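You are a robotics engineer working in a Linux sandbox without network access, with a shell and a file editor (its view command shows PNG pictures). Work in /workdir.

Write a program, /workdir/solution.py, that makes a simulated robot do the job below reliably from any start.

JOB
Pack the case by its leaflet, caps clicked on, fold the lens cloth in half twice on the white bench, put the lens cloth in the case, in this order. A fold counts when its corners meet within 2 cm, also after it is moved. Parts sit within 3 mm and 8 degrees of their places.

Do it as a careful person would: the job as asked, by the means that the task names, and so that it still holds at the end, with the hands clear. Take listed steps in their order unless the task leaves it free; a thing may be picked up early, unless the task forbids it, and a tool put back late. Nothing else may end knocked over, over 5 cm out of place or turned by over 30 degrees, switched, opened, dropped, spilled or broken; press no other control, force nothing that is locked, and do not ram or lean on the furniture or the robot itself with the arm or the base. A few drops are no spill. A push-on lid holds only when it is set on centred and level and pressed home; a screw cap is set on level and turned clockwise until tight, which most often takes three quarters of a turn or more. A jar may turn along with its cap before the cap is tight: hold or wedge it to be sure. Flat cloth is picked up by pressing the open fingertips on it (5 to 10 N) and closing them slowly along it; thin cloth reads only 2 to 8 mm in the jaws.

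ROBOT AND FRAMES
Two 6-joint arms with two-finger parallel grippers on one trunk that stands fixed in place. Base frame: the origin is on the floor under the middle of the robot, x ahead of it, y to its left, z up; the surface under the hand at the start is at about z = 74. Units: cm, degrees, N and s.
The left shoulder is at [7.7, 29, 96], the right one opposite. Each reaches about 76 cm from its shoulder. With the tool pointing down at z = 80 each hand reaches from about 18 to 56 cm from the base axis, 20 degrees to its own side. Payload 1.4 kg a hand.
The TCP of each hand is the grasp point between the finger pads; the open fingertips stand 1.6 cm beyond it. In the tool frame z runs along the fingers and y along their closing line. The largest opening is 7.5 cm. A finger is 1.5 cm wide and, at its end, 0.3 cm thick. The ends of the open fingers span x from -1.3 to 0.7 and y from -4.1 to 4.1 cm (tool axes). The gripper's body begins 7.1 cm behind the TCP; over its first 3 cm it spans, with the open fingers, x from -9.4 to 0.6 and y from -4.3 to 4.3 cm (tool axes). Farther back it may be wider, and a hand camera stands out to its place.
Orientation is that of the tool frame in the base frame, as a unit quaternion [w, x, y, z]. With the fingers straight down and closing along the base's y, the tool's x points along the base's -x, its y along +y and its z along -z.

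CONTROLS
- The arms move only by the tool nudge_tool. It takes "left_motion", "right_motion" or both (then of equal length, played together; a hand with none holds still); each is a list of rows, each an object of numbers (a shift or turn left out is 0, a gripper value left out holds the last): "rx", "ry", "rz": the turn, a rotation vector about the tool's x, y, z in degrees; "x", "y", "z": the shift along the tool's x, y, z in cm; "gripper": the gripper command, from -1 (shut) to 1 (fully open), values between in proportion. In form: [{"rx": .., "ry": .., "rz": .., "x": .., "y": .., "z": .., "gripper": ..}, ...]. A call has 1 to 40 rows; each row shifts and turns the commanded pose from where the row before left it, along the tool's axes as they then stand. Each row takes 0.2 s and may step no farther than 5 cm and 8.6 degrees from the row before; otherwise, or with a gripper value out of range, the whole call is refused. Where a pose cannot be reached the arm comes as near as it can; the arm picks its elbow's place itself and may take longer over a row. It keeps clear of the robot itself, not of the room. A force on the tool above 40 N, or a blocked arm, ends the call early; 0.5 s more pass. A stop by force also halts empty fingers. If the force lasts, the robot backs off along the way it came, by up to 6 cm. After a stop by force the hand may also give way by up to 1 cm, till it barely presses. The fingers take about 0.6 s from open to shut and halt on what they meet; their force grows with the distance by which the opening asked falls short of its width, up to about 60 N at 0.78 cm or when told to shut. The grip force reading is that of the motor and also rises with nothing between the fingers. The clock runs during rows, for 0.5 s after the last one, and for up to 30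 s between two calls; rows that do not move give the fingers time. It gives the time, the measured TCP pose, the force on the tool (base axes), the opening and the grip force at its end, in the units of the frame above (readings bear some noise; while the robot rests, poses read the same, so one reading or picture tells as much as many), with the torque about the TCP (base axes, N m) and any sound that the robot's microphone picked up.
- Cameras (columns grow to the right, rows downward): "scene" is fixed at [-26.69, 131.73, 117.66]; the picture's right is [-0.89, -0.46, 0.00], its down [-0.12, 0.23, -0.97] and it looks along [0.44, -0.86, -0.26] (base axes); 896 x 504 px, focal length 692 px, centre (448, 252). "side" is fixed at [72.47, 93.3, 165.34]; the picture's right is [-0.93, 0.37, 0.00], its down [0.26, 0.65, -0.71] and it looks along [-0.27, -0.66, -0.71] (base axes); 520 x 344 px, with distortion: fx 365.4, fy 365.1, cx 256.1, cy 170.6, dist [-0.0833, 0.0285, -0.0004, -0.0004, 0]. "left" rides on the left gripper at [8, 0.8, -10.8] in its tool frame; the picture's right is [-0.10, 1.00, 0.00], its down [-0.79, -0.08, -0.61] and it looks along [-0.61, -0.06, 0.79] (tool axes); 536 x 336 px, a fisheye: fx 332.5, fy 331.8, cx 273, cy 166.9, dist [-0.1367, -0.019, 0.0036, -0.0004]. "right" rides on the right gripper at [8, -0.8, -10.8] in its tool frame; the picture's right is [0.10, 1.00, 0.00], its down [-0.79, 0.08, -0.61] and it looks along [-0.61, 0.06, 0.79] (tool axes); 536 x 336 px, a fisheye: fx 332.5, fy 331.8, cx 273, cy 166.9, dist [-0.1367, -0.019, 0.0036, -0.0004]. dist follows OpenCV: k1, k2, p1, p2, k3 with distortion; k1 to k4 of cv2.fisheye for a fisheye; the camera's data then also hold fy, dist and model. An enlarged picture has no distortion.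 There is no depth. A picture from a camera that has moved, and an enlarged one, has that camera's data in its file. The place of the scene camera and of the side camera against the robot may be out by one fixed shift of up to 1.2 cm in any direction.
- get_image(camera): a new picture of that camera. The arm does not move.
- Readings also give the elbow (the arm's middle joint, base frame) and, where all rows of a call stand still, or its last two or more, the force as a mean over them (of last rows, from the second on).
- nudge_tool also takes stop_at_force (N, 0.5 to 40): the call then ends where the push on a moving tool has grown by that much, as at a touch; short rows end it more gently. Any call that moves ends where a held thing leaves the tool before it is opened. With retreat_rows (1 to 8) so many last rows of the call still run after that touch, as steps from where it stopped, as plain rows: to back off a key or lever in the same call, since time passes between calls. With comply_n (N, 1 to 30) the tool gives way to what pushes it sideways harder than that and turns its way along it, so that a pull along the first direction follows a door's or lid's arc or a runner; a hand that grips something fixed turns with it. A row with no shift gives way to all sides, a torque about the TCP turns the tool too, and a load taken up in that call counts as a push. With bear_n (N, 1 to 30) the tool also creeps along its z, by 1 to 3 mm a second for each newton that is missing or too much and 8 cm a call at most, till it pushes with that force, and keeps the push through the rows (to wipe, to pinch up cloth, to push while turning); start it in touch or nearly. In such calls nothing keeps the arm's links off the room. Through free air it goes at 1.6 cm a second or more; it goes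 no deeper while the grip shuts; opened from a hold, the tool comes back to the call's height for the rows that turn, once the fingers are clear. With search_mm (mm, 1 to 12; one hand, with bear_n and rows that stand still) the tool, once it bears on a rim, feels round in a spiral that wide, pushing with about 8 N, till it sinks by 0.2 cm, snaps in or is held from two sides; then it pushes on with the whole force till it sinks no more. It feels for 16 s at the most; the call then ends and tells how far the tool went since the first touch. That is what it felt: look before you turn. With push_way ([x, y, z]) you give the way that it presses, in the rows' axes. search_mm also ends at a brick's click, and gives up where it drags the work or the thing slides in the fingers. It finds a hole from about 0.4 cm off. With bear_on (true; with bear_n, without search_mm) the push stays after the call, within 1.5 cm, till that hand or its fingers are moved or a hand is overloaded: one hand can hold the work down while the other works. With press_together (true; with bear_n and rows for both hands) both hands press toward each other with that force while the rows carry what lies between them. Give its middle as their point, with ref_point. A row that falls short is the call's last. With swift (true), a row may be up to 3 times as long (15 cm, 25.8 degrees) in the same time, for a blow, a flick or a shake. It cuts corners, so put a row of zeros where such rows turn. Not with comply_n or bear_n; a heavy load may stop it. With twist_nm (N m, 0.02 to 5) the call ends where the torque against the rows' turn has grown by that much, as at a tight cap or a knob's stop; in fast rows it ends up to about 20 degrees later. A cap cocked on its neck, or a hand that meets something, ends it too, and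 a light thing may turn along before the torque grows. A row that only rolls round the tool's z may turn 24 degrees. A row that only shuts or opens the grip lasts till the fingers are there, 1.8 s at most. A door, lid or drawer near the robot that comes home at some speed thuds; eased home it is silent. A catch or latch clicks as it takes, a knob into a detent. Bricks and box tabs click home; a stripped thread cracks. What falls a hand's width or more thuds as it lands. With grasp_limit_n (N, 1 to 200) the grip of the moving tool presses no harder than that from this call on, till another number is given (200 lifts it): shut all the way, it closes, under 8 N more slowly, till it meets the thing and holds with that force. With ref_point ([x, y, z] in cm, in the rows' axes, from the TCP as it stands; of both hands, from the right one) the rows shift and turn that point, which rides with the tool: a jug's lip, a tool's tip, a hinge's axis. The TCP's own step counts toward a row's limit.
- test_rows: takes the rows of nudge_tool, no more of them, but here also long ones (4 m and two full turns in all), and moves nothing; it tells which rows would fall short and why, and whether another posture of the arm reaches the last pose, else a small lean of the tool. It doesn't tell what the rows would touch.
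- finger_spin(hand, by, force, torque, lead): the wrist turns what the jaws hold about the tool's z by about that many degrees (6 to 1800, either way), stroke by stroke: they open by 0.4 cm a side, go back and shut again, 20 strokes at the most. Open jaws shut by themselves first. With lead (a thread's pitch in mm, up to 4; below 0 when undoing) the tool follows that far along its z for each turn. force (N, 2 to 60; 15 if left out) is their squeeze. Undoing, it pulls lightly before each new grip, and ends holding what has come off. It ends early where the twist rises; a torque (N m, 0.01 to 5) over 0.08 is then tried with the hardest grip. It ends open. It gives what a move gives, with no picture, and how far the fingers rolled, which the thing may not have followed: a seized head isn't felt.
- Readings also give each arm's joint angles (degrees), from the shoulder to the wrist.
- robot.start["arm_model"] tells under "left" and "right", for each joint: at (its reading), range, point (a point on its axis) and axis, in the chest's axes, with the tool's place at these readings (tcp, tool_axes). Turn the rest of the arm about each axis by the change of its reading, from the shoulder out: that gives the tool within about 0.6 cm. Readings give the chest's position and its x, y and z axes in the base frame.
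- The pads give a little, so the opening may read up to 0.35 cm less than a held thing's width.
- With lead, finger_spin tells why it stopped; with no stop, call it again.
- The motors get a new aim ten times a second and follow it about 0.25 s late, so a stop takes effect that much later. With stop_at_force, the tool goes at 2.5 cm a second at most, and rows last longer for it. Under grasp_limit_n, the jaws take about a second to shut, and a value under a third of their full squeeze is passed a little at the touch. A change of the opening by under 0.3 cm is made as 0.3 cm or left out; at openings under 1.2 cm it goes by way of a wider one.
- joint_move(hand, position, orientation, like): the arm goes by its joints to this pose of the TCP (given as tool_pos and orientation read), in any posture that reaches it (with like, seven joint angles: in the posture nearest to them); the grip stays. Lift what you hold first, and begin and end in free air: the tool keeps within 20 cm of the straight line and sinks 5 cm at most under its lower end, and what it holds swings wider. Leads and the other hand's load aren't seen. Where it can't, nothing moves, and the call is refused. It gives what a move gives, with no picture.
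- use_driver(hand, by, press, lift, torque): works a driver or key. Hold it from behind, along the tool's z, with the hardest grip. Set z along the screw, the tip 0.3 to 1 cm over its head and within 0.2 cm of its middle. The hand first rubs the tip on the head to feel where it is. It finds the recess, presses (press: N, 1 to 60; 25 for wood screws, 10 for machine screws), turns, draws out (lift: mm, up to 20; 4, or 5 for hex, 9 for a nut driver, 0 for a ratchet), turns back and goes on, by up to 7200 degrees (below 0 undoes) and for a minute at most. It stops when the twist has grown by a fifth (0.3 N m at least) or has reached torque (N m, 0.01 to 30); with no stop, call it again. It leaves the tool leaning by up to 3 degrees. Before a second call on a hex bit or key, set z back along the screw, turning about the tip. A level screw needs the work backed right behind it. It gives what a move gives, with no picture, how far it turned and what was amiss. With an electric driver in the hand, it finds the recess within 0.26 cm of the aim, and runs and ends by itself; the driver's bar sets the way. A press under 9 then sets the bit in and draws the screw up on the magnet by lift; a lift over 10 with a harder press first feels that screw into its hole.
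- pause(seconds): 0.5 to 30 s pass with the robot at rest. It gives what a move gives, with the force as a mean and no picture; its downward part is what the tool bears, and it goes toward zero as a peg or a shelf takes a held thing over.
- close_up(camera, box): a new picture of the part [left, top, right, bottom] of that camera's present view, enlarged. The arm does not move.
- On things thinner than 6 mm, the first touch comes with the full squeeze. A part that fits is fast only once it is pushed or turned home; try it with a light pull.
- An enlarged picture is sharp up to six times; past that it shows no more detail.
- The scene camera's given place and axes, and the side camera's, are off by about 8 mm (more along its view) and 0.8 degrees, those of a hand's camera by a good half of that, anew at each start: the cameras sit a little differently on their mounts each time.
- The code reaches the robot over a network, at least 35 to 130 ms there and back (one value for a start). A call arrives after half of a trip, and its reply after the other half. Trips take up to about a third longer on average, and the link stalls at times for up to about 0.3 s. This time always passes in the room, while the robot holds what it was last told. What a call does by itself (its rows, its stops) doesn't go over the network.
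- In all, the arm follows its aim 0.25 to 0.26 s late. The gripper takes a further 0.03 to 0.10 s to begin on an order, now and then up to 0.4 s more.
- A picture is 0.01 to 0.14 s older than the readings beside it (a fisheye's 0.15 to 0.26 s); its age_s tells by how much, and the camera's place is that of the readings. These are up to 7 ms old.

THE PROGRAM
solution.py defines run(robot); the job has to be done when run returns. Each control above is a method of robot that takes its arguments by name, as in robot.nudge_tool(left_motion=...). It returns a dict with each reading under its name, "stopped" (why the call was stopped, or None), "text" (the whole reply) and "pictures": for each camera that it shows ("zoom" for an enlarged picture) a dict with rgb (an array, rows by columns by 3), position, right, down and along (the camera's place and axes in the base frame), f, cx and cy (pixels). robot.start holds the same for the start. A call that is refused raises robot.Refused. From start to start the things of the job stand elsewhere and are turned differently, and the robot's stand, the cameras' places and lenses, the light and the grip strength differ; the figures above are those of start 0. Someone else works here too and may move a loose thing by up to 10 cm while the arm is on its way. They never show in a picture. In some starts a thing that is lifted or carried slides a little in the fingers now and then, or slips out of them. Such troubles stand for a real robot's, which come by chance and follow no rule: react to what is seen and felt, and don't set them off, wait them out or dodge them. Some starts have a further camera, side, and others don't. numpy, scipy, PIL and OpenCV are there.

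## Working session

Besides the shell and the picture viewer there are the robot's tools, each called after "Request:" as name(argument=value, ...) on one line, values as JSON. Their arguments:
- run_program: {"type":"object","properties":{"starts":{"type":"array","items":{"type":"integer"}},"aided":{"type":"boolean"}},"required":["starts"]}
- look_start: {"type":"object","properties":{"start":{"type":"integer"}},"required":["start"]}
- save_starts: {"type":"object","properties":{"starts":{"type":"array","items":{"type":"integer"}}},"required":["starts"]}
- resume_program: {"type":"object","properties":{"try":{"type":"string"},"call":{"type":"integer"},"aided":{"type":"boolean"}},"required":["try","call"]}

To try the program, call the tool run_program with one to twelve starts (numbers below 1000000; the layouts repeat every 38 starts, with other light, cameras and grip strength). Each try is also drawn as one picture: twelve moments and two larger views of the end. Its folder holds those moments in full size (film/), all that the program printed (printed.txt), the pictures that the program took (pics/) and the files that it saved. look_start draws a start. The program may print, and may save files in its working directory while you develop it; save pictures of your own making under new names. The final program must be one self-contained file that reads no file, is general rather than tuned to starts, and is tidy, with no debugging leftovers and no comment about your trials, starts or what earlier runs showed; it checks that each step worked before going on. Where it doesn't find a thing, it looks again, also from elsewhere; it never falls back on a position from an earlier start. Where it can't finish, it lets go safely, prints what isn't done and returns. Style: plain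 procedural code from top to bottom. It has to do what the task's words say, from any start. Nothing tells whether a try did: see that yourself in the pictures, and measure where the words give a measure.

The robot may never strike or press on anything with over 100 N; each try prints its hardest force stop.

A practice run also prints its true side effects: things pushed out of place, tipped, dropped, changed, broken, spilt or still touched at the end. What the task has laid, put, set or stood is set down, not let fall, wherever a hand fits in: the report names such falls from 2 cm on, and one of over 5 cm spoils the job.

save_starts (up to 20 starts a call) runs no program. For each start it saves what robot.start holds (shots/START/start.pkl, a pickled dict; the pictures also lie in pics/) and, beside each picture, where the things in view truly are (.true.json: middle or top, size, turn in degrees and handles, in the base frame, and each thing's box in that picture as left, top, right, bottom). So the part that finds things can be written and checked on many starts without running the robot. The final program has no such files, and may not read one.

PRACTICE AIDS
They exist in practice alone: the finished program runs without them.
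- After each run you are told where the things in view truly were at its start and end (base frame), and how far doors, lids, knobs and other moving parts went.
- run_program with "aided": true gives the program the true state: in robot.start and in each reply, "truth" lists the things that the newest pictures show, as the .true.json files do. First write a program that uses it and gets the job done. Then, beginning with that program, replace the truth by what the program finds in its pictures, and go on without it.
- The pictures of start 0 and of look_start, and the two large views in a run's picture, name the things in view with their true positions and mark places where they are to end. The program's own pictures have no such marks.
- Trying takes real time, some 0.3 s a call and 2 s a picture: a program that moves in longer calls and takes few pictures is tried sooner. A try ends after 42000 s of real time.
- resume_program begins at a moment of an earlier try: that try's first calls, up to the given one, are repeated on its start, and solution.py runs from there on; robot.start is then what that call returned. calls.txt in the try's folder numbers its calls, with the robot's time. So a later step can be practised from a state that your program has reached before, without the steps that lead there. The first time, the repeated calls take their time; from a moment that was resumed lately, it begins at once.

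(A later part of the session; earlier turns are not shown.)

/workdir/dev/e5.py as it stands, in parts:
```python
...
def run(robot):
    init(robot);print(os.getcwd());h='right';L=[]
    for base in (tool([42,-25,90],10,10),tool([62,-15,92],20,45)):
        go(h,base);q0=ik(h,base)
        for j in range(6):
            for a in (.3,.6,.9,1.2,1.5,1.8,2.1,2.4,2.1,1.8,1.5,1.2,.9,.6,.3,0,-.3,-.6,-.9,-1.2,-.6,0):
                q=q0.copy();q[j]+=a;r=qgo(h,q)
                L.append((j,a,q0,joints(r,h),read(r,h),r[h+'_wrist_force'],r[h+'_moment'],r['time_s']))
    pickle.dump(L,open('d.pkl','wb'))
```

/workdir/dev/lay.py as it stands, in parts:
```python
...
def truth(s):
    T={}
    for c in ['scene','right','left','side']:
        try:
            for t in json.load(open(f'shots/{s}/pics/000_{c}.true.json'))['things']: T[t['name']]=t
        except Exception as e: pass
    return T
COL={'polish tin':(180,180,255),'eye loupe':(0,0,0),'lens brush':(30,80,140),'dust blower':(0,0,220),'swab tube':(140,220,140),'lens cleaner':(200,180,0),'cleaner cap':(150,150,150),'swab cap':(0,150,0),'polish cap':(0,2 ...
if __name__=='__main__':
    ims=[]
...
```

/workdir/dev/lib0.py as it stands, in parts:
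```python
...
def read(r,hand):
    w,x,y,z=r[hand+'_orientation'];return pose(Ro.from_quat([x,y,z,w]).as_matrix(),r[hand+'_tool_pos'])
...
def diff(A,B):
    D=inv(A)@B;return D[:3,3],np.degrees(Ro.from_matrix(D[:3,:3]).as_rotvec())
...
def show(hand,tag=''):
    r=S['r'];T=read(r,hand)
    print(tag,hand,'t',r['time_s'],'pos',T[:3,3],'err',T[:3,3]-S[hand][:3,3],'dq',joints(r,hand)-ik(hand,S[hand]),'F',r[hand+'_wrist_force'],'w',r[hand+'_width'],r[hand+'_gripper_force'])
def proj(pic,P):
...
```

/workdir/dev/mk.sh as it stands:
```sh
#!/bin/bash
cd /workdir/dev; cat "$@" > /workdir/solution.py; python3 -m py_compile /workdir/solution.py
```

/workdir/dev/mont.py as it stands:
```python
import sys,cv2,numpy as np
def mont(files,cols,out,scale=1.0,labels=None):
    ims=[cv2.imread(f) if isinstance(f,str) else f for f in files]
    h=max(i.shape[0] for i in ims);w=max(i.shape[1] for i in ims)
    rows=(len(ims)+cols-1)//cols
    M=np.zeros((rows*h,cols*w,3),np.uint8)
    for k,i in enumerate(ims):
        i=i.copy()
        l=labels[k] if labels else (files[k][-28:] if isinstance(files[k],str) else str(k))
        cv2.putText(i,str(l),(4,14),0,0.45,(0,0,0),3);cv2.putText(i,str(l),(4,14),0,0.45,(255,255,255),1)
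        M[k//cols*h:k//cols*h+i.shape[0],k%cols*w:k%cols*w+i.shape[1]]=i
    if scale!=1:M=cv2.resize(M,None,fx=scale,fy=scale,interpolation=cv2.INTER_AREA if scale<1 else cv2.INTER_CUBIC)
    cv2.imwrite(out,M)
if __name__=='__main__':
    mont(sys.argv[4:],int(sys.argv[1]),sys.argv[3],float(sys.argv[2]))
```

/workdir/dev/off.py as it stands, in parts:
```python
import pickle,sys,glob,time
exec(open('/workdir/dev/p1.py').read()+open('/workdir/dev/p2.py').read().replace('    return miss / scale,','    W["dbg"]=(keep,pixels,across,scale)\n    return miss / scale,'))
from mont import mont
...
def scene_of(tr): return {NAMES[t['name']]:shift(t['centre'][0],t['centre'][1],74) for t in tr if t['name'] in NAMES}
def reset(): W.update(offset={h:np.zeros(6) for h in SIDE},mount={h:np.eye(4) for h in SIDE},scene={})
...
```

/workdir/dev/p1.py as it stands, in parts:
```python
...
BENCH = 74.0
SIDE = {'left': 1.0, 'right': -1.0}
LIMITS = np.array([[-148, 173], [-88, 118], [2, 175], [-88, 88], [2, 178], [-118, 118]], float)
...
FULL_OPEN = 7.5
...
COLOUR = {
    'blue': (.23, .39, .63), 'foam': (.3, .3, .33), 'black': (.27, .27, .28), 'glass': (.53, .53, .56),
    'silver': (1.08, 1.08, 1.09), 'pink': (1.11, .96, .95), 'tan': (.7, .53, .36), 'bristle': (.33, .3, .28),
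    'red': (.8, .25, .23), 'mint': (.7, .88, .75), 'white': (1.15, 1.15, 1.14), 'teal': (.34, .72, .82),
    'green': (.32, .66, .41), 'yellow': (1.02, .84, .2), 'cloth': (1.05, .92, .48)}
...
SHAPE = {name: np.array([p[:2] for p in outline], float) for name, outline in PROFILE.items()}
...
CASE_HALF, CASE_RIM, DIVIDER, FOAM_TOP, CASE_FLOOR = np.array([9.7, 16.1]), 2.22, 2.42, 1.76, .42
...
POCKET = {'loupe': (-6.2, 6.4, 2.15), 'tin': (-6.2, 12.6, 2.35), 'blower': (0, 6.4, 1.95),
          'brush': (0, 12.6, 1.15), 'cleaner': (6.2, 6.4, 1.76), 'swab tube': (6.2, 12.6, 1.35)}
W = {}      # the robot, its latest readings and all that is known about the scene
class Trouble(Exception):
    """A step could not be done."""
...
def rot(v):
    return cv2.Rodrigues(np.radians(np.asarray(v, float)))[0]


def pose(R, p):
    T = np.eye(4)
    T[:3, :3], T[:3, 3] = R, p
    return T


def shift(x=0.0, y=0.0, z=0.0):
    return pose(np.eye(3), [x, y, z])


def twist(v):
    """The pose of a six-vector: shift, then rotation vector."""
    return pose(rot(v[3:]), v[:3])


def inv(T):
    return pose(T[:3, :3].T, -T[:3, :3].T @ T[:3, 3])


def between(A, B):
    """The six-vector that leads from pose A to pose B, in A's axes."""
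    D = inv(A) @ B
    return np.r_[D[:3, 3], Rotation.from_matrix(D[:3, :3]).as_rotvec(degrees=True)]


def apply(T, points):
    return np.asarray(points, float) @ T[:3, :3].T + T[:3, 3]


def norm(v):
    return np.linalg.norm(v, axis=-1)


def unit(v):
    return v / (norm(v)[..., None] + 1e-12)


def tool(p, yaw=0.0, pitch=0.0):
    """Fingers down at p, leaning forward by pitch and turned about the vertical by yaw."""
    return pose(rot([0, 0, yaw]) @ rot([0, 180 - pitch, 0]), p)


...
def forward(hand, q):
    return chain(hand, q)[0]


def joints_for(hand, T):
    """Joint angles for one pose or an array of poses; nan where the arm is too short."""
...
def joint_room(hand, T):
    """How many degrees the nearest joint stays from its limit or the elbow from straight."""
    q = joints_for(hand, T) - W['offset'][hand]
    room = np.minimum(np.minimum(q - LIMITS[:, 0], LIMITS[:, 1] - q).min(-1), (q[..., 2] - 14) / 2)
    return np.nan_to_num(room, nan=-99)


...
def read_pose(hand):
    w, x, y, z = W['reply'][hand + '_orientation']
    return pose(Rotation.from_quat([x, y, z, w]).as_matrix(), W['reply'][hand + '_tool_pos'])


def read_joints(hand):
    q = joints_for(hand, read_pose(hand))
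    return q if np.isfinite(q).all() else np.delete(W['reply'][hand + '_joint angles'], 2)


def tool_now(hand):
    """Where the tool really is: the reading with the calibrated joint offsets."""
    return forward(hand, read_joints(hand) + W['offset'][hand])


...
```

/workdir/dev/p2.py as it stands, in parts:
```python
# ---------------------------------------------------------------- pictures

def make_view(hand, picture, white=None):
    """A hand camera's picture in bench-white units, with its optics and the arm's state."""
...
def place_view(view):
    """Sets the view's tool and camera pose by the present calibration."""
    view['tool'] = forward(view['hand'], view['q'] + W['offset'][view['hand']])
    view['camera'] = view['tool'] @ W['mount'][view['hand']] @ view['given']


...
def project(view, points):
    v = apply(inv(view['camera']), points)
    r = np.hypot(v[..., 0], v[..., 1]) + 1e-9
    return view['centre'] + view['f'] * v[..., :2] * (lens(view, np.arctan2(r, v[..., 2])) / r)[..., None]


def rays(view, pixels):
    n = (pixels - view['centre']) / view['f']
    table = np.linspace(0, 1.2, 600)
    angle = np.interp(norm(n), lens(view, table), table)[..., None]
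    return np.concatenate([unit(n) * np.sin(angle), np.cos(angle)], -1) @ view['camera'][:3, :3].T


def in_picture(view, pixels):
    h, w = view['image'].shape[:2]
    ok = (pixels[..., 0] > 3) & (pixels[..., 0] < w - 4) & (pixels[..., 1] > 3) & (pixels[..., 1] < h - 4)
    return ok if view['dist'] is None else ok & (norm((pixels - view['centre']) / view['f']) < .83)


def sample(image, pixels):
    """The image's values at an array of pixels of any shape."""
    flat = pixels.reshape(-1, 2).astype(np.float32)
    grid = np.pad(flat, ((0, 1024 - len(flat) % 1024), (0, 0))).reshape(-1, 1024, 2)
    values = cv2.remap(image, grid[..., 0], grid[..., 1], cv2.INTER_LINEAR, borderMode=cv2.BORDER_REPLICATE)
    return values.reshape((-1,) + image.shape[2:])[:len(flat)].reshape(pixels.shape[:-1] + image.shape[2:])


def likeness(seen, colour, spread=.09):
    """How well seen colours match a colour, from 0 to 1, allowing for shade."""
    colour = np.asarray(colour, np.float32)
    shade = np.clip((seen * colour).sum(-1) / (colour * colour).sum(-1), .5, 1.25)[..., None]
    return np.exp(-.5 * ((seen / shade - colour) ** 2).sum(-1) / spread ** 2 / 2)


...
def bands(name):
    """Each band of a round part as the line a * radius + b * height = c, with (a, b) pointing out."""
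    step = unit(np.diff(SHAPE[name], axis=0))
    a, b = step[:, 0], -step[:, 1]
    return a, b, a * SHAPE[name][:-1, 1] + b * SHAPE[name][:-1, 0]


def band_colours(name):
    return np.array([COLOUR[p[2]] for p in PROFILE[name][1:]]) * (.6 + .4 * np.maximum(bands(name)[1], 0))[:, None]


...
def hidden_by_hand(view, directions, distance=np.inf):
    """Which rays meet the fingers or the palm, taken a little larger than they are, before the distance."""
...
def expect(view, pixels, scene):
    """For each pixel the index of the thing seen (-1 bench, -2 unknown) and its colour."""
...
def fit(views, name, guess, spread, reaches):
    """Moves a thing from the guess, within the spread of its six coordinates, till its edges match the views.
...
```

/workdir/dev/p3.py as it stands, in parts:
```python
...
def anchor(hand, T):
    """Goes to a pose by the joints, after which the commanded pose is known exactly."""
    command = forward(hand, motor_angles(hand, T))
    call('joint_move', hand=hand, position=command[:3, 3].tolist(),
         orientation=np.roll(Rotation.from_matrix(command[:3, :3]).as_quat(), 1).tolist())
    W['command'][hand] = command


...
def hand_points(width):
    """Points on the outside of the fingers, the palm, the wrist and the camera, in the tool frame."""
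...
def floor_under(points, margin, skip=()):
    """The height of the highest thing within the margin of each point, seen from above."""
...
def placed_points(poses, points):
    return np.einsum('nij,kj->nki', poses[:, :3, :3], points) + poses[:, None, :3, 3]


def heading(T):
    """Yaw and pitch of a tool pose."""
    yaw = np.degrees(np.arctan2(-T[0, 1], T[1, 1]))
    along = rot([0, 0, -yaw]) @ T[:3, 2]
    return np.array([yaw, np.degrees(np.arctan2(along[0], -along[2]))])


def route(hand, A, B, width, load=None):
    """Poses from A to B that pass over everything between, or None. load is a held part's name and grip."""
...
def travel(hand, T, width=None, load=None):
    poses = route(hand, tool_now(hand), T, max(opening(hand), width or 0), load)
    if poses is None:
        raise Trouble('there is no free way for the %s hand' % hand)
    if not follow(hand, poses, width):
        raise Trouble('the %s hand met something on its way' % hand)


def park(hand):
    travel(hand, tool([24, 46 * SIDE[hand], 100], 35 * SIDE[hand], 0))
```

View /workdir/v/a.png

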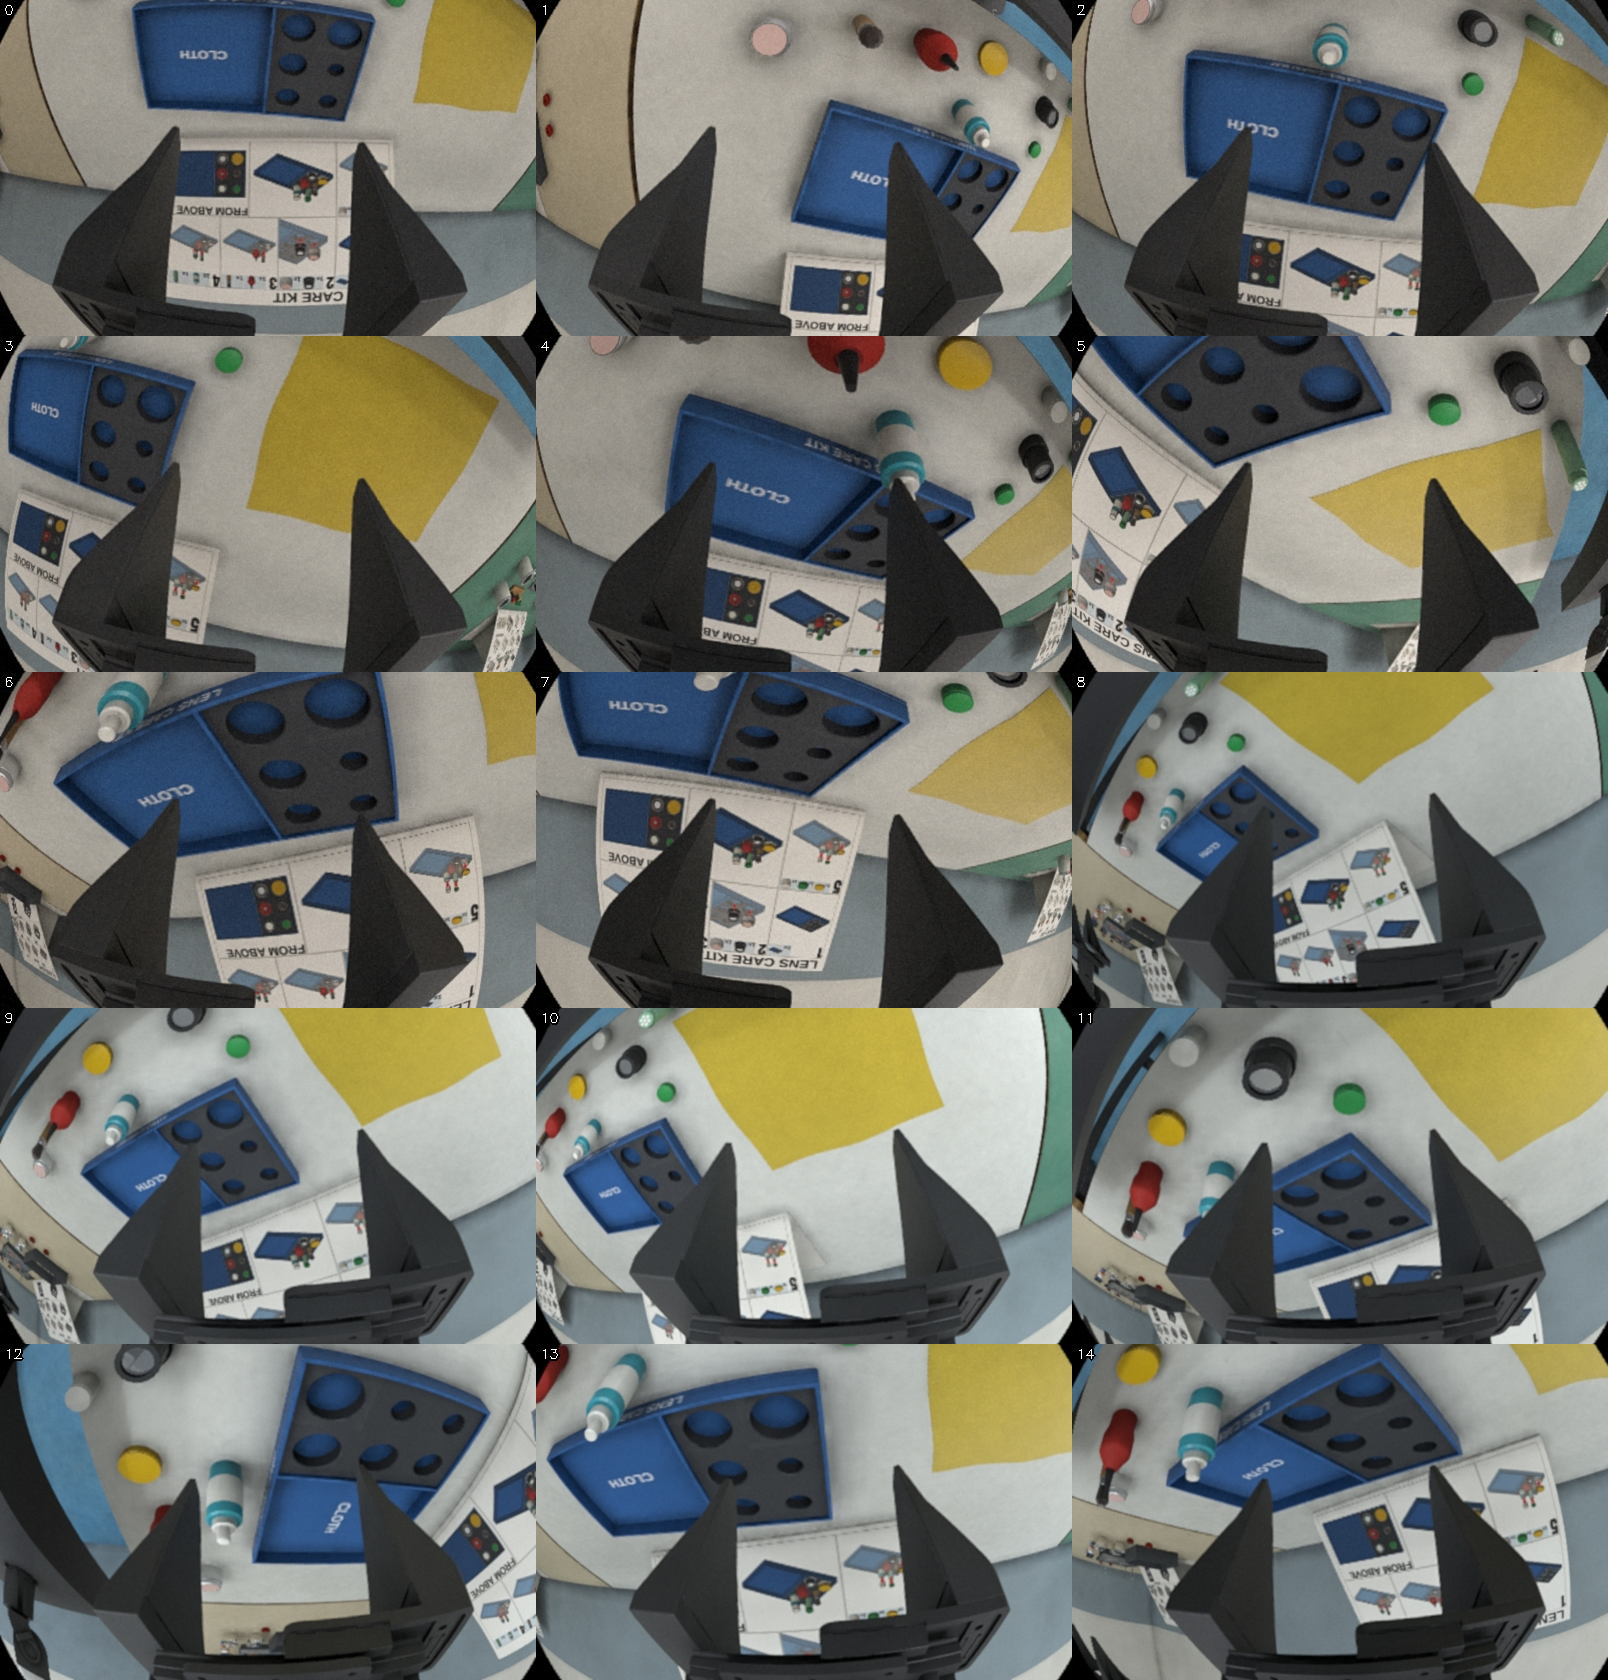

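```bash
cd /workdir/dev; cat > p4.py <<'E'
# ---------------------------------------------------------------- finding things

FINGERTIPS = np.array([[.65, 3.9, 1.55], [.65, -3.9, 1.55]])
ON_BENCH = np.array([1.5, 1.5, .01, .01, .01, .01])     # how far the six coordinates of a standing part may be off
ANY_CASE = np.array([5, 5, 2, 5, 5, 8])
SAME_CASE = np.array([.2, .2, .15, .35, .35, .35])


def look(hand):
    view = make_view(hand, W['robot'].get_image(camera=hand)['pictures'][hand])
    W['last view'][hand] = view
    return view


def close_look(view, middle, radius):
    """An enlarged picture of a ball around the middle, taken from where the view was taken."""
    h, w = view['image'].shape[:2]
    half = min(view['f'][0] * radius / norm(middle - view['camera'][:3, 3]), h / 2 - 1)
    u, v = np.clip(project(view, middle), half, [w - half, h - half])
    box = [int(u - half), int(v - half), int(u + half), int(v + half)]
    return make_view(view['hand'], W['robot'].close_up(camera=view['hand'], box=box)['pictures']['zoom'], view['white'])


def usable(view, pixels):
    """Which pixels show the room rather than the hand."""
    if 'free' not in view:
        h, w = view['image'].shape[:2]
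        grid = np.mgrid[1:h + 2:3, 1:w + 2:3][::-1].transpose(1, 2, 0).astype(float)
        view['free'] = ~hidden_by_hand(view, rays(view, grid))
    cell = np.clip(pixels // 3, 0, np.array(view['free'].shape[::-1]) - 1).astype(int)
    return in_picture(view, pixels) & view['free'][cell[..., 1], cell[..., 0]]


def grid_points(xs, ys, z=BENCH):
    x, y = np.meshgrid(xs, ys, indexing='ij')
    return np.stack([x.ravel(), y.ravel(), np.full(x.size, z)], 1)


def search_case(view):
    """The place and turn at which the bay, the foam and the bench around them match best."""
    bay = grid_points(np.linspace(-8, 8, 4), np.linspace(-14, 1, 4), CASE_FLOOR)
    foam = grid_points([-8.7, -3.1, 3.1, 8.5], [4.3, 9.6, 15], FOAM_TOP)
    around = np.array([[x, y, 0] for x in (-12, 0, 12) for y in (-19, -7, 7, 19) if x or abs(y) > 9])
    colours = np.array([COLOUR['blue']] * len(bay) + [COLOUR['foam']] * len(foam) + [(1, 1, 1)] * len(around))
    places, best = grid_points(np.arange(32, 82, 1.2), np.arange(-55, 35, 1.2)), []
    for yaw in range(-30, 31, 10):
        pixels = project(view, places[:, None] + np.vstack([bay, foam, around]) @ rot([0, 0, yaw]).T)
        score = ((likeness(sample(view['image'], pixels), colours) - .4) * usable(view, pixels)).sum(1)
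        best.append((score.max() - abs(yaw) / 20, pose(rot([0, 0, yaw]), places[score.argmax()])))
    return max(best, key=lambda entry: entry[0])[1]


def see_case(view):
    """The case as this view shows it, with the weight matrix of that pose; None if it is not seen well."""
    for attempt in range(2):
        if attempt or 'case' in W['scene']:
            guess = search_case(view) if attempt else W['scene']['case']
            T, share, count, information = fit([view], 'case', guess, ANY_CASE, (3, 3, 2, 1, .5, .3, .15, .15))
            if share > .55 and count > 90:
                return T, information
    return None


def align(view):
    """Takes out what is left of the arm's error in this view, by the case's edges."""
    T, share, count, _ = fit([view], 'case', W['scene']['case'], SAME_CASE, (.8, .4, .2, .15))
    if share > .5 and count > 40:
        correction = W['scene']['case'] @ inv(T)
        view['tool'], view['camera'] = correction @ view['tool'], correction @ view['camera']


def see_fingertips(views):
    """Pixels of the two open fingertips: the ends of what stays dark in all of a hand's views."""
    bright = cv2.GaussianBlur(np.max([np.minimum(v['image'].max(2), .8) for v in views], 0), (0, 0), .6)
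    dark = cv2.resize(bright, None, fx=4, fy=4, interpolation=cv2.INTER_CUBIC) < .55
    labels = cv2.connectedComponents(dark.astype(np.uint8))[1]
    tips = []
    for tip in FINGERTIPS:
        u, v = (4 * project(views[0], apply(views[0]['tool'], tip + [0, tip[1] / 5, -3.5]))).astype(int)
        left = max(u - 200, 0)
        near = labels[v - 40:v + 40, left:u + 200]
        rows, columns = np.nonzero(labels[:, left:u + 200] == np.bincount(near[near > 0], minlength=1).argmax())
        tips.append([(left + columns[rows < rows.min() + 6].mean() + .5) / 4 - .5, rows.min() / 4 - .5])
    return np.array(tips)


def calibrate(sightings, tips):
    """Finds the joint offsets, the cameras' mounts and the case's place that best explain the sightings."""
    prior = np.r_[np.tile([1.2, 3, 3, 3, 2, 2, .45, .45, .45, .45, .45, .45], 2), 50, 50, 30]
    roots = [np.linalg.cholesky(np.linalg.inv(np.linalg.inv(information + 1e-6 * np.eye(6))
                                              + np.diag([.07] * 3 + [.2] * 3) ** 2)).T for _, _, information in sightings]
    first = W['scene']['case']

    def misfits(x):
        for i, hand in enumerate(SIDE):
            W['offset'][hand], W['mount'][hand] = x[12 * i:12 * i + 6], twist(x[12 * i + 6:12 * i + 12])
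        W['scene']['case'] = first @ twist(np.r_[x[24:26], 0, 0, 0, x[26]])
        groups = []
        for (view, seen, _), root in zip(sightings, roots):
            place_view(view)
            groups.append(root @ between(seen, inv(view['camera']) @ W['scene']['case']))
        for view, pixels in tips:
            place_view(view)
            groups.append(np.r_[(project(view, apply(view['tool'], FINGERTIPS)) - pixels).ravel(), 0, 0])
        return np.array(groups)

    x = np.zeros(27)
    for turn in range(7):
        r = misfits(x)
        J = np.stack([(misfits(x + d) - r) / .01 for d in .01 * np.eye(27)], -1).reshape(-1, 27)
        weight = np.repeat(1 / (1 + (turn > 1) * (r * r).sum(1) / 25), 6)
        x = x - np.linalg.solve(J.T @ (J * weight[:, None]) + np.diag(prior ** -2), J.T @ (weight * r.ravel()) + x / prior ** 2)
    return norm(misfits(x))


def part_score(view, name, places):
    """How much the view looks like the part standing at each place, and how much of it is in sight there."""
    shape, (a, b, _), colours = SHAPE[name], bands(name), band_colours(name)
    eye = view['camera'][:3, 3] - places - [0, 0, shape[:, 0].max() / 2]
    toward, (up, out) = unit(eye * [1, 1, 0]), (unit(eye)[:, 2:], norm(unit(eye)[:, :2])[:, None])
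    aside = toward[:, [1, 0, 2]] * [-1, 1, 1]

    def spots(z, r, angle):
        return (places[:, None] + (r * np.cos(angle))[..., None] * toward[:, None]
                + (r * np.sin(angle))[..., None] * aside[:, None] + z[..., None] * [0, 0, 1])

    z, r = (shape[1:] + shape[:-1]).T / 2
    area = norm(np.diff(shape, axis=0)) * r
    band = np.repeat(np.flatnonzero((area > .06 * area.sum()) & (a > -.5)), 3)
    angle = np.resize([-1, 0, 1], len(band)) * np.where(a[band] > .5, .8, 2.1)
    pixels = project(view, spots(z[band], r[band], angle))
    weight = area[band] * np.maximum(a[band] * np.cos(angle) * out + b[band] * up, 0) * np.where(a[band] > .5, 1, 1.8)
    free = weight * usable(view, pixels)
    inside = (likeness(sample(view['image'], pixels), colours[band]) * free).sum(1) / (free.sum(1) + 1e-6)

    angle = np.arange(12) * np.pi / 6 + np.pi / 12
    rise, wide = -np.cos(angle) * out, np.hypot(np.cos(angle) * up, np.sin(angle))
    outer = (rise[..., None] * shape[:, 0] + wide[..., None] * shape[:, 1]).argmax(-1)
    rim = spots(shape[outer, 0], shape[outer, 1], np.arctan2(np.sin(angle), np.cos(angle) * up))
    normal = spots(rise, wide, np.arctan2(np.sin(angle), np.cos(angle) * up)) - places[:, None]
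    pixels = project(view, rim + np.array([-.3, .3])[:, None, None, None] * normal)
    step = np.minimum(norm(np.diff(sample(view['image'], pixels), axis=0)[0]) / .25, 1)
    seen = usable(view, pixels).all(0)
    outline = (step * seen).sum(1) / (seen.sum(1) + 1e-6)
    return inside * outline, free.sum(1) / weight.sum(1) * seen.mean(1) * np.minimum(1, 35 / norm(eye)) ** 2


def combined_score(views, name, places):
    total, sight = np.zeros(len(places)), np.zeros(len(places))
    for view in views:
        near = usable(view, project(view, places + [0, 0, 1.5])) & (norm(places - view['camera'][:3, 3]) < 55)
        if near.any():
            score, share = part_score(view, name, places[near])
            total[near] += score * share
            sight[near] += share
    return total / (sight + .1)


def bench_places(middle=None, radius=None):
    """Places where a loose part could stand: around the case, or within a radius of a point."""
    case = W['scene']['case']
    places = apply(case, grid_points(np.arange(-36, 14, .4), np.arange(-46, 50, .4), 0))
    free = (abs(apply(inv(case), places)[:, :2]) > CASE_HALF + 1).any(1) & (places[:, 0] > 14)
    return places[free if middle is None else free & (norm(places[:, :2] - middle[:2]) < radius)]


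def find_parts(views, names, places):
    """Puts those of the parts into the scene that the views show standing at one of the places."""
    for name in names:
        W['scene'].pop(name, None)
    scores = {name: combined_score(views, name, places) for name in names}
    while scores and len(places):
        for other, T in W['scene'].items():
            for name in scores if other in SHAPE else ():
                scores[name][norm(places[:, :2] - T[:2, 3]) < SHAPE[other][0, 1] + SHAPE[name][0, 1] - .3] = 0
        name = max(scores, key=lambda n: scores[n].max())
        score = scores.pop(name)
        if score.max() > .3:
            W['scene'][name] = fit(views, name, shift(*places[score.argmax()]), ON_BENCH, (.5, .3, .15))[0]


def best_view(hands, targets, need):
    """The hand and pose that show most of what is still needed at the target points, and what they show of each."""
    best, middle = (0, None, None, None), np.average(targets, axis=0, weights=need + 1e-6)
    spots = [np.r_[middle[:2] + (x, y), z] for x in (-20, -10, 0, 10) for y in range(-30, 31, 10) for z in (92, 100)]
    poses = np.array([tool(p, yaw, pitch) for p in spots for yaw in range(-90, 91, 30) for pitch in (-35, -20, -5, 10)])
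    for hand in hands:
        view = W['open view'][hand]
        fine = poses[(joint_room(hand, poses) > 4) & (poses[:, 1, 3] * SIDE[hand] > -22)]
        cloud = placed_points(fine, hand_points(FULL_OPEN)[::3])
        fine = fine[(cloud[..., 2] > floor_under(cloud, 3) + 3).all(1)]
        if len(fine):
            local = np.einsum('nji,nkj->nki', fine[:, :3, :3], targets - fine[:, None, :3, 3])
            sight = (fine @ inv(view['tool']) @ view['camera'])[:, None, :3, 3] - targets
            worth = (usable(view, project(view, apply(view['tool'], local))) * np.minimum(1, 33 / norm(sight)) ** 2
                     * np.minimum(1, unit(sight)[..., 2] / .75) ** 2)
            i = (worth @ need).argmax()
            best = max(best, (worth[i] @ need, hand, fine[i], worth[i]), key=lambda entry: entry[0])
    if best[1] is None:
        raise Trouble('no hand can look at the place')
    return best[1:]


def use(hand):
    """Gets the other hand out of the way."""
    if W['active'] not in (None, hand):
        park(W['active'])
    W['active'] = hand


def survey():
    """Looks over the bench, calibrates both arms on the case and finds the parts."""
    sightings, views = [], []

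    def sight(hand, T):
        travel(hand, T, FULL_OPEN)
        view = W['open view'][hand] = look(hand)
        views.append(view)
        seen = see_case(view)
        if seen:
            W['scene'].setdefault('case', pose(rot([0, 0, np.degrees(seen[0][1, 0])]), [*seen[0][:2, 3], BENCH]))
            sightings.append((view, inv(view['camera']) @ seen[0], seen[1]))
            calibrate(sightings, [])
        return seen

    for hand in SIDE:
        anchor(hand, tool([28, 20 * SIDE[hand], 101]))
    park('left')
    for hand in ('right', 'left'):
        use(hand)
        s = SIDE[hand]
        if not any(sight(hand, tool([28, y * s, 103], -turn * s, -8)) for y, turn in ((16, 25 if s > 0 else 0), (0, 30), (30, -10))):
            raise Trouble('the case is not in sight')
        case = W['scene']['case']
        for x, y, yaw, pitch in (((-18, -8, 15, 12), (-11, 9, 45, 20), (-10, 9, -20, 20), (-15, 6, 20, 33)) if s < 0 else
                                 ((-20, 22, -30, 12), (-12, 15, -70, 20), (-12, 15, -5, 20), (-15, 15, -30, 33))):
            for T in (case @ tool([x - back, y, 14.5], yaw, pitch) for back in (0, 4, 8)):
                if joint_room(hand, T) > 3 and route(hand, tool_now(hand), T, FULL_OPEN):
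                    sight(hand, T)
                    break
        targets = apply(case, grid_points(np.arange(-31, 9, 3), np.arange(-40, 41, 4), 2))
        targets = targets[(abs(apply(inv(case), targets)[:, :2]) > CASE_HALF).any(1)]
        need = np.where(s * (targets[:, 1] - case[1, 3]) > -10, 1.0, .2)
        for _ in range(3):
            _, T, worth = best_view([hand], targets, need)
            sight(hand, T)
            need = need * (1 - .8 * worth)
    calibrate(sightings, [(W['open view'][h], see_fingertips([v for v in views if v['hand'] == h])) for h in SIDE])
    for view in views:
        place_view(view)
        align(view)
    find_parts(views, list(SHAPE), bench_places())
    return views


E
cat > x1.py <<'E'
import pickle,os,time
np.set_printoptions(precision=2,suppress=True,linewidth=180)
def begin(robot):
    W.update({'robot':robot,'reply':robot.start,'scene':{},'offset':{h:np.zeros(6) for h in SIDE},'mount':{h:np.eye(4) for h in SIDE},'command':{},'squeeze':{h:200 for h in SIDE},'heard':'','last view':{},'open view':{},'active':None})
def pack_view(v):
    v={k:a for k,a in v.items() if k not in('free','hulls')};v['image']=(v['image']*v['white']).round().astype(np.uint8);return v
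def run(robot):
    begin(robot)
    V=survey()
    tr=robot.start.get('truth',[])
    pickle.dump(([pack_view(v) for v in V],{k:W[k] for k in('scene','offset','mount')},tr),open('d.pkl','wb'))
E
./mk.sh p1.py p2.py p3.py p4.py x1.py
cat >> off.py <<'E'
exec(open('/workdir/dev/p3.py').read()+open('/workdir/dev/p4.py').read())
def unpack(v):
    v=dict(v);v['image']=v['image'].astype(np.float32)/np.float32(v['white']);return v
E
cat > t8.py <<'E'
exec(open('off.py').read())
D,L,tr,st=pickle.load(open('../runs/012_start28/d.pkl','rb'));reset();V=[unpack(v) for v in D];S=[];TR=scene_of(tr);t0=time.time()
for v in V:
    place_view(v);seen=see_case(v)
    if seen:
        W['scene'].setdefault('case', pose(rot([0, 0, np.degrees(seen[0][1, 0])]), [*seen[0][:2, 3], BENCH]))
        S.append((v,inv(v['camera'])@seen[0],seen[1]));r=calibrate(S,[])
    print(v['hand'],bool(seen),between(TR['case'],W['scene']['case']),round(time.time()-t0,1))
print(r)
tips=[([v for v in V if v['hand']==h][0],see_fingertips([v for v in V if v['hand']==h])) for h in SIDE]
print([(t[1],project(t[0],apply(t[0]['tool'],FINGERTIPS))) for t in tips])
print(calibrate(S,tips),W['offset'],[between(np.eye(4),m) for m in W['mount'].values()],between(TR['case'],W['scene']['case']))
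for v in V: place_view(v);align(v)
t0=time.time();find_parts(V,list(SHAPE),bench_places());print(time.time()-t0)
X=TR['case']@inv(W['scene']['case'])
for n in SHAPE: print(n,(X@W['scene'][n])[:3,3]-TR[n][:3,3] if n in W['scene'] else None)
W['open view']={t[0]['hand']:t[0] for t in tips};case=W['scene']['case']
targets = apply(case, grid_points(np.arange(-31, 9, 3), np.arange(-40, 41, 4), 2));need=np.ones(len(targets))
for i in range(4):
    t0=time.time();h,T,w=best_view(SIDE,targets,need);need=need*(1-.8*w);print(h,T[:3,3],heading(T),need.mean(),time.time()-t0)
E
python3 t8.py
```

```text
right True [ 1.62 -0.17  0.    0.    0.    0.51] 0.3
right True [ 0.46 -0.5   0.    0.    0.   -0.26] 0.5
right True [ 0.39 -0.79  0.    0.    0.    0.12] 0.7
right True [ 0.57 -0.66  0.    0.    0.   -0.3 ] 0.9
right True [ 0.26 -1.01  0.    0.    0.   -0.74] 1.1
right True [ 0.3  -0.81  0.    0.    0.   -0.63] 1.4
right True [ 0.36 -0.19  0.    0.    0.   -0.13] 1.7
right True [ 0.53 -0.06  0.    0.    0.    0.01] 2.1
left True [ 0.53 -0.09  0.    0.    0.   -0.03] 2.5
left True [ 0.58 -0.47  0.    0.    0.   -0.55] 2.9
left True [ 0.55 -0.27  0.    0.    0.   -0.34] 3.4
left True [ 0.53 -0.11  0.    0.    0.   -0.1 ] 3.9
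left True [ 0.57 -0.34  0.    0.    0.   -0.46] 4.3
left True [0.49 0.18 0.   0.   0.   0.33] 4.9
left True [0.5  0.15 0.   0.   0.   0.29] 5.5
[2.33 2.5  2.53 2.24 6.83 2.36 2.47 7.53 2.27 1.7  2.85 3.3  3.78 1.7  0.72]
[(array([[361.08, 121.  ],
       [191.71, 134.75]]), array([[359.01, 123.69],
       [192.59, 136.64]])), (array([[361.46, 142.  ],
       [174.83, 126.5 ]]), array([[358.56, 140.39],
       [175.77, 124.45]]))]
[1.91 2.66 2.81 2.29 6.92 3.   2.31 7.2  2.46 1.93 3.04 3.57 3.36 1.98 0.77 1.69 1.72] {'left': array([-0.43,  1.18, -1.43,  0.87,  0.64, -0.6 ]), 'right': array([ 0.13, -0.91,  0.95, -2.03,  0.41,  0.33])} [array([ 0.48, -0.15, -0.55,  0.54, -0.65,  0.07]), array([-0.24,  0.37,  0.92,  0.58, -0.72,  0.06])] [ 0.53 -0.01  0.    0.    0.    0.13]
9.766353607177734
loupe [-0.07  0.05 -0.04]
tin [0.26 0.22 0.  ]
blower [-0.04 -0.05 -0.  ]
brush [-0.03 -0.06  0.  ]
cleaner [-0.02 -0.08  0.03]
swab tube [-0.15 -0.02 -0.  ]
tin cap [-0.09 -0.   -0.01]
swab cap [-0.11  0.07 -0.02]
cleaner cap [-0.16  0.17 -0.01]
right [ 27.03 -24.54  92.  ] [ -0. -20.] 0.7009880606557499 0.14002752304077148
right [ 40.52 -24.35  92.  ] [-0. -5.] 0.47586123309939515 0.12879514694213867
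right [ 38.1  -44.78  92.  ] [-60.  -5.] 0.35997349963732633 0.1523294448852539
left [37.56  3.58 92.  ] [60. -5.] 0.24402655112047686 0.13484883308410645
```

```bash
cd /workdir/dev; sed -i 's/ON_BENCH = np.array(\[1.5, 1.5, .01, .01, .01, .01\])/ON_BENCH = np.array([1.5, 1.5, .001, .001, .001, .001])/' p4.py; ./mk.sh p1.py p2.py p3.py p4.py x1.py
```

```text
(no output)
```

Request:
run_program(starts=[6])

```text
start 6: the program crashed; ended at 5 s after 3 calls; force stops 0; side effects: none; picture: runs/013_start6/film.png
truly, at the start (base frame, cm): polish tin middle [41.8, -21.6, 75.6], turned -82.0 degrees; eye loupe middle [39.5, 15.6, 75.8], turned -176.0 degrees; lens brush middle [47.9, -7.6, 77.8], turned -89.0 degrees; dust blower middle [49.9, -42.2, 78.6], turned 51.0 degrees; swab tube middle [46.8, -27.7, 77.5], turned -31.0 degrees; lens cleaner middle [49.0, 2.8, 78.1], turned 37.0 degrees; cleaner cap middle [42.3, 2.3, 75.3], turned 174.0 degrees; swab cap middle [39.9, -7.7, 74.7], turned -107.0 degrees; polish cap middle [47.0, -13.1, 74.6], turned -7.0 degrees; lens cloth middle [54.9, 25.3, 74.0], its own corners [[39.0, 38.5, 74.1], [41.6, 10.4, 74.1], [69.9, 12.6, 74.1], [67.3, 40.6, 74.1]], 100% lying open; white bench top [69.0, 3.5, 74.0], turned -90.0 degrees; case top [63.0, -20.9, 74.5], turned -90.0 degrees; blue case middle [63.0, -14.5, 75.2], turned -90.0 degrees
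truly, at the end (base frame, cm): polish tin middle [41.8, -21.6, 75.6], turned -82.0 degrees; eye loupe middle [39.5, 15.6, 75.8], turned -176.0 degrees; lens brush middle [47.9, -7.6, 77.8], turned -89.0 degrees; dust blower middle [49.9, -42.2, 78.6], turned 51.0 degrees; swab tube middle [46.8, -27.7, 77.5], turned -31.0 degrees; lens cleaner middle [49.0, 2.8, 78.1], turned 37.0 degrees; cleaner cap middle [42.3, 2.3, 75.3], turned 174.0 degrees; swab cap middle [39.9, -7.7, 74.7], turned -107.0 degrees; polish cap middle [47.0, -13.1, 74.6], turned -7.0 degrees; lens cloth middle [54.9, 25.3, 74.0], its own corners [[39.0, 38.5, 74.1], [41.6, 10.4, 74.1], [69.9, 12.6, 74.1], [67.3, 40.6, 74.1]], 100% lying open; white bench top [69.0, 3.5, 74.0], turned -90.0 degrees; case top [63.0, -20.9, 74.5], turned -90.0 degrees; blue case middle [63.0, -14.5, 75.2], turned -90.0 degrees
Traceback (most recent call last):
  File "solution.py", line 872, in run
    V=survey()
  File "solution.py", line 840, in survey
    if not any(sight(hand, tool([28, y * s, 103], -turn * s, -8)) for y, turn in ((16, 25 if s > 0 else 0), (0, 30), (30, -10))):
           ~~~^^^^^^^^^^^^^^^^^^^^^^^^^^^^^^^^^^^^^^^^^^^^^^^^^^^^^^^^^^^^^^^^^^^^^^^^^^^^^^^^^^^^^^^^^^^^^^^^^^^^^^^^^^^^^^^^^^
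  File "solution.py", line 840, in <genexpr>
    if not any(sight(hand, tool([28, y * s, 103], -turn * s, -8)) for y, turn in ((16, 25 if s > 0 else 0), (0, 30), (30, -10))):
               ~~~~~^^^^^^^^^^^^^^^^^^^^^^^^^^^^^^^^^^^^^^^^^^^^^
  File "solution.py", line 824, in sight
    travel(hand, T, FULL_OPEN)
    ~~~~~~^^^^^^^^^^^^^^^^^^^^
  File "solution.py", line 600, in travel
    raise Trouble('there is no free way for the %s hand' % hand)
<run_path>.Trouble: there is no free way for the right hand
```

```bash
cd /workdir/dev; cat > mock.py <<'E'
"""kinematic stand-in for the robot, to catch crashes offline: python3 mock.py layout [file]"""
import sys,os,pickle,time,numpy as np,cv2
os.chdir('/workdir');sys.path.insert(0,'dev')
from lay import truth
M={};exec(open('dev/p1.py').read()+open('dev/p2.py').read(),M);globals().update({k:v for k,v in M.items() if k[0]!='_'})
NAMES={'polish tin':'tin','eye loupe':'loupe','lens brush':'brush','dust blower':'blower','swab tube':'swab tube','lens cleaner':'cleaner','cleaner cap':'cleaner cap','swab cap':'swab cap','polish cap':'tin cap','blue case':'case'}
class Robot:
    class Refused(Exception): pass
    def __init__(s,lay):
        s.T=truth(lay);s.scene={NAMES[n]:shift(t['centre'][0],t['centre'][1],74) for n,t in s.T.items() if n in NAMES}
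        s.cmd={h:tool([30.6,12.9*SIDE[h],95.9]) for h in SIDE};s.q={h:joints_for(h,s.cmd[h]) for h in SIDE};s.w={h:7.5 for h in SIDE};s.t=0;s.held={};s.n=0
        s.start=s.reply();s.start['truth']=list(s.T.values())
    def reply(s,text=''):
        r={'stopped':None,'text':text,'time_s':s.t}
        for h in SIDE:
            T=forward(h,s.q[h]);r.update({h+'_tool_pos':T[:3,3],h+'_orientation':np.roll(Rotation.from_matrix(T[:3,:3]).as_quat(),1),h+'_width':s.w[h],h+'_joint angles':np.insert(s.q[h],2,0),h+'_wrist_force':np.zeros(3),h+'_gripper_force':0})
        return r
    def floor(s,n,P):
        c=apply(inv(s.scene['case']),P[:3,3])
        if n+' cap' not in SHAPE and n not in POCKET:
            b={'tin cap':'tin','swab cap':'swab tube','cleaner cap':'cleaner'}[n]
            if norm(s.scene[b][:2,3]-P[:2,3])<1: return s.scene[b][2,3]+{'tin':2.4,'swab tube':5.9,'cleaner':6.0}[b]
        if (abs(c[:2])<CASE_HALF).all(): return 74+(CASE_FLOOR if n in POCKET and norm(c[:2]-POCKET[n][:2])<.3 else FOAM_TOP)
        return 74
    def step(s,h,g=None):
        q=joints_for(h,s.cmd[h])
        if not np.isfinite(q).all(): print('MOCK unreachable',h,s.cmd[h][:3,3]);return
        d=np.array([.15,.9,.3,.45,.45,.4]);q=q-[0,-.15,0,0,0,0];s.q[h]=np.clip(np.clip(s.q[h],q-d,q+d),*LIMITS.T);T=forward(h,s.q[h])
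        if h in s.held:
            n,G=s.held[h];P=T@G;f=s.floor(n,P)
            if P[2,3]<f:
                T=shift(0,0,f-P[2,3])@T;s.q[h]=joints_for(h,T)
            s.scene[n]=T@G
        if g is not None:
            w=(g+1)*3.75;s.w[h]=w
            for n in SHAPE:
                p=apply(inv(s.scene[n]),apply(T,[0,0,.8]));R=SHAPE[n][:,1].max()
                if norm(p[:2])<1.2 and -.3<p[2]<SHAPE[n][:,0].max()+.3 and (h not in s.held or s.held[h][0]==n):
                    if w<2*R:
                        s.w[h]=2*R-.1
                        if h not in s.held: G=inv(T)@s.scene[n];G[1,3]=0;s.held[h]=(n,G)
                    elif h in s.held: del s.held[h];P=s.scene[n];s.scene[n]=shift(P[0,3],P[1,3],s.floor(n,P))
    def nudge_tool(s,left_motion=None,right_motion=None,**k):
        s.n+=1
        for h,rows in (('left',left_motion),('right',right_motion)):
            assert rows is None or 0<len(rows)<=40
            for r in rows or []:
                v=np.array([r.get(a,0) for a in ('x','y','z','rx','ry','rz')]);assert norm(v[:3])<=5 and norm(v[3:])<=8.6,v
                s.cmd[h]=s.cmd[h]@twist(v);s.step(h,r.get('gripper'));s.t+=.2
        s.t+=.6;return s.reply('click' if s.held else '')
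    def pause(s,seconds): s.t+=seconds;return s.reply()
    def joint_move(s,hand,position,orientation):
        s.cmd[hand]=pose(Rotation.from_quat(np.roll(orientation,-1)).as_matrix(),position);s.step(hand);s.t+=1;return s.reply()
    def cam(s,h):
        z=unit(np.array([-.61,-.06*SIDE[h],.79]));x=unit(np.cross([-.79,-.08*SIDE[h],-.61],z));T=forward(h,s.q[h])
        return {'tool':T,'camera':T@pose(np.array([x,np.cross(z,x),z]).T,[8,.8*SIDE[h],-10.8]),'opening':s.w[h],'f':np.array([332.5,332.5]),'centre':np.array([273,167.]),'dist':np.array([-.1367,-.019,.0036,-.0004]),'image':np.zeros((336,536,3))}
    def draw(s,v):
        v['hulls']=[ConvexHull([[x,k*(v['opening']/2+y),z] for z,xs,ys in ((1.55,(.65,-.8),(0,.3)),(-7.1,(.7,-9.4),(0,2.2))) for x in xs for y in ys]).equations for k in (1,-1)]
        h,w=v['image'].shape[:2];U=np.mgrid[:h,:w][::-1].reshape(2,-1).T.astype(float);i,c=expect(v,U,s.scene)
        d=rays(v,U);o=v['camera'][:3,3];P=o+d*((74-o[2])/d[:,2:]);C=np.array(s.T['lens cloth']['corners'])[:,:2]
        ins=np.array([np.cross(C[j]-C[j-1],P[:,:2]-C[j-1]) for j in range(4)]);c[(i==-1)&((ins>0).all(0)|(ins<0).all(0))]=COLOUR['cloth']
        c[(i==-1)&(P[:,0]<s.scene['case'][0,3]-31)]=(.3,.6,.8);c[i==-2]=.22
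        T=v['camera'];p={'rgb':cv2.GaussianBlur((c.reshape(h,w,3)*170+np.random.randn(h,w,3)*3).clip(0,255),(0,0),.7).astype(np.uint8),'position':T[:3,3],'right':T[:3,0],'down':T[:3,1],'along':T[:3,2],'f':v['f'][0],'cx':v['centre'][0],'cy':v['centre'][1]}
        if v['dist'] is not None: p.update(model='fisheye',dist=v['dist'],fy=v['f'][1])
        return p
    def get_image(s,camera): return {'pictures':{camera:s.draw(s.cam(camera))} if camera in SIDE else {},'truth':list(s.T.values())}
    def close_up(s,camera,box):
        v=s.cam(camera);assert 0<=box[0]<box[2]<=536 and 0<=box[1]<box[3]<=336,box
        z=rays(v,np.array([(box[0]+box[2])/2,(box[1]+box[3])/2]));x=unit(np.cross(v['camera'][:3,1],z));v['camera'][:3,:3]=np.array([x,np.cross(z,x),z]).T
        v.update(dist=None,f=np.full(2,332.*300/(box[2]-box[0])),centre=np.full(2,150.),image=np.zeros((300,300,3)));return {'pictures':{'zoom':s.draw(v)}}
if __name__=='__main__':
    import warnings;warnings.simplefilter('ignore',DeprecationWarning)
    src=open('solution.py').read();os.makedirs('/tmp/mock',exist_ok=True)
    for lay in sys.argv[1:]:
        os.chdir('/workdir');R=Robot(int(lay));os.chdir('/tmp/mock');G={};exec(compile(src,'/workdir/solution.py','exec'),G);t0=time.time();G['run'](R)
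        print('MOCK',lay,'done',R.n,'calls',round(R.t),'s sim',round(time.time()-t0),'s real')
E
python3 - <<'E'
s=open('p4.py').read()
s=s.replace("if not any(sight(hand, tool([28, y * s, 103], -turn * s, -8)) for y, turn in ((16, 25 if s > 0 else 0), (0, 30), (30, -10))):",
"""first = ((30, -22, 0), (30, -5, 30), (28, -38, -10)) if s < 0 else ((30, 8, -35), (30, -5, -50), (30, 20, -20))
        if not any(sight(hand, tool([x, y, 97], yaw, -3)) for x, y, yaw in first):""")
open('p4.py','w').write(s)
E
./mk.sh p1.py p2.py p3.py p4.py x1.py; python3 mock.py 6 28
```

```text
Traceback (most recent call last):
  File "/workdir/dev/mock.py", line 75, in <module>
    os.chdir('/workdir');R=Robot(int(lay));os.chdir('/tmp/mock');G={};exec(compile(src,'/workdir/solution.py','exec'),G);t0=time.time();G['run'](R)
                                                                                                                                        ~~~~~~~~^^^
  File "/workdir/solution.py", line 873, in run
    V=survey()
  File "/workdir/solution.py", line 838, in survey
    use(hand)
    ~~~^^^^^^
  File "/workdir/solution.py", line 815, in use
    park(W['active'])
    ~~~~^^^^^^^^^^^^^
  File "/workdir/solution.py", line 606, in park
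    travel(hand, tool([24, 46 * SIDE[hand], 100], 35 * SIDE[hand], 0))
    ~~~~~~^^^^^^^^^^^^^^^^^^^^^^^^^^^^^^^^^^^^^^^^^^^^^^^^^^^^^^^^^^^^
  File "/workdir/solution.py", line 600, in travel
    raise Trouble('there is no free way for the %s hand' % hand)
Trouble: there is no free way for the right hand
```

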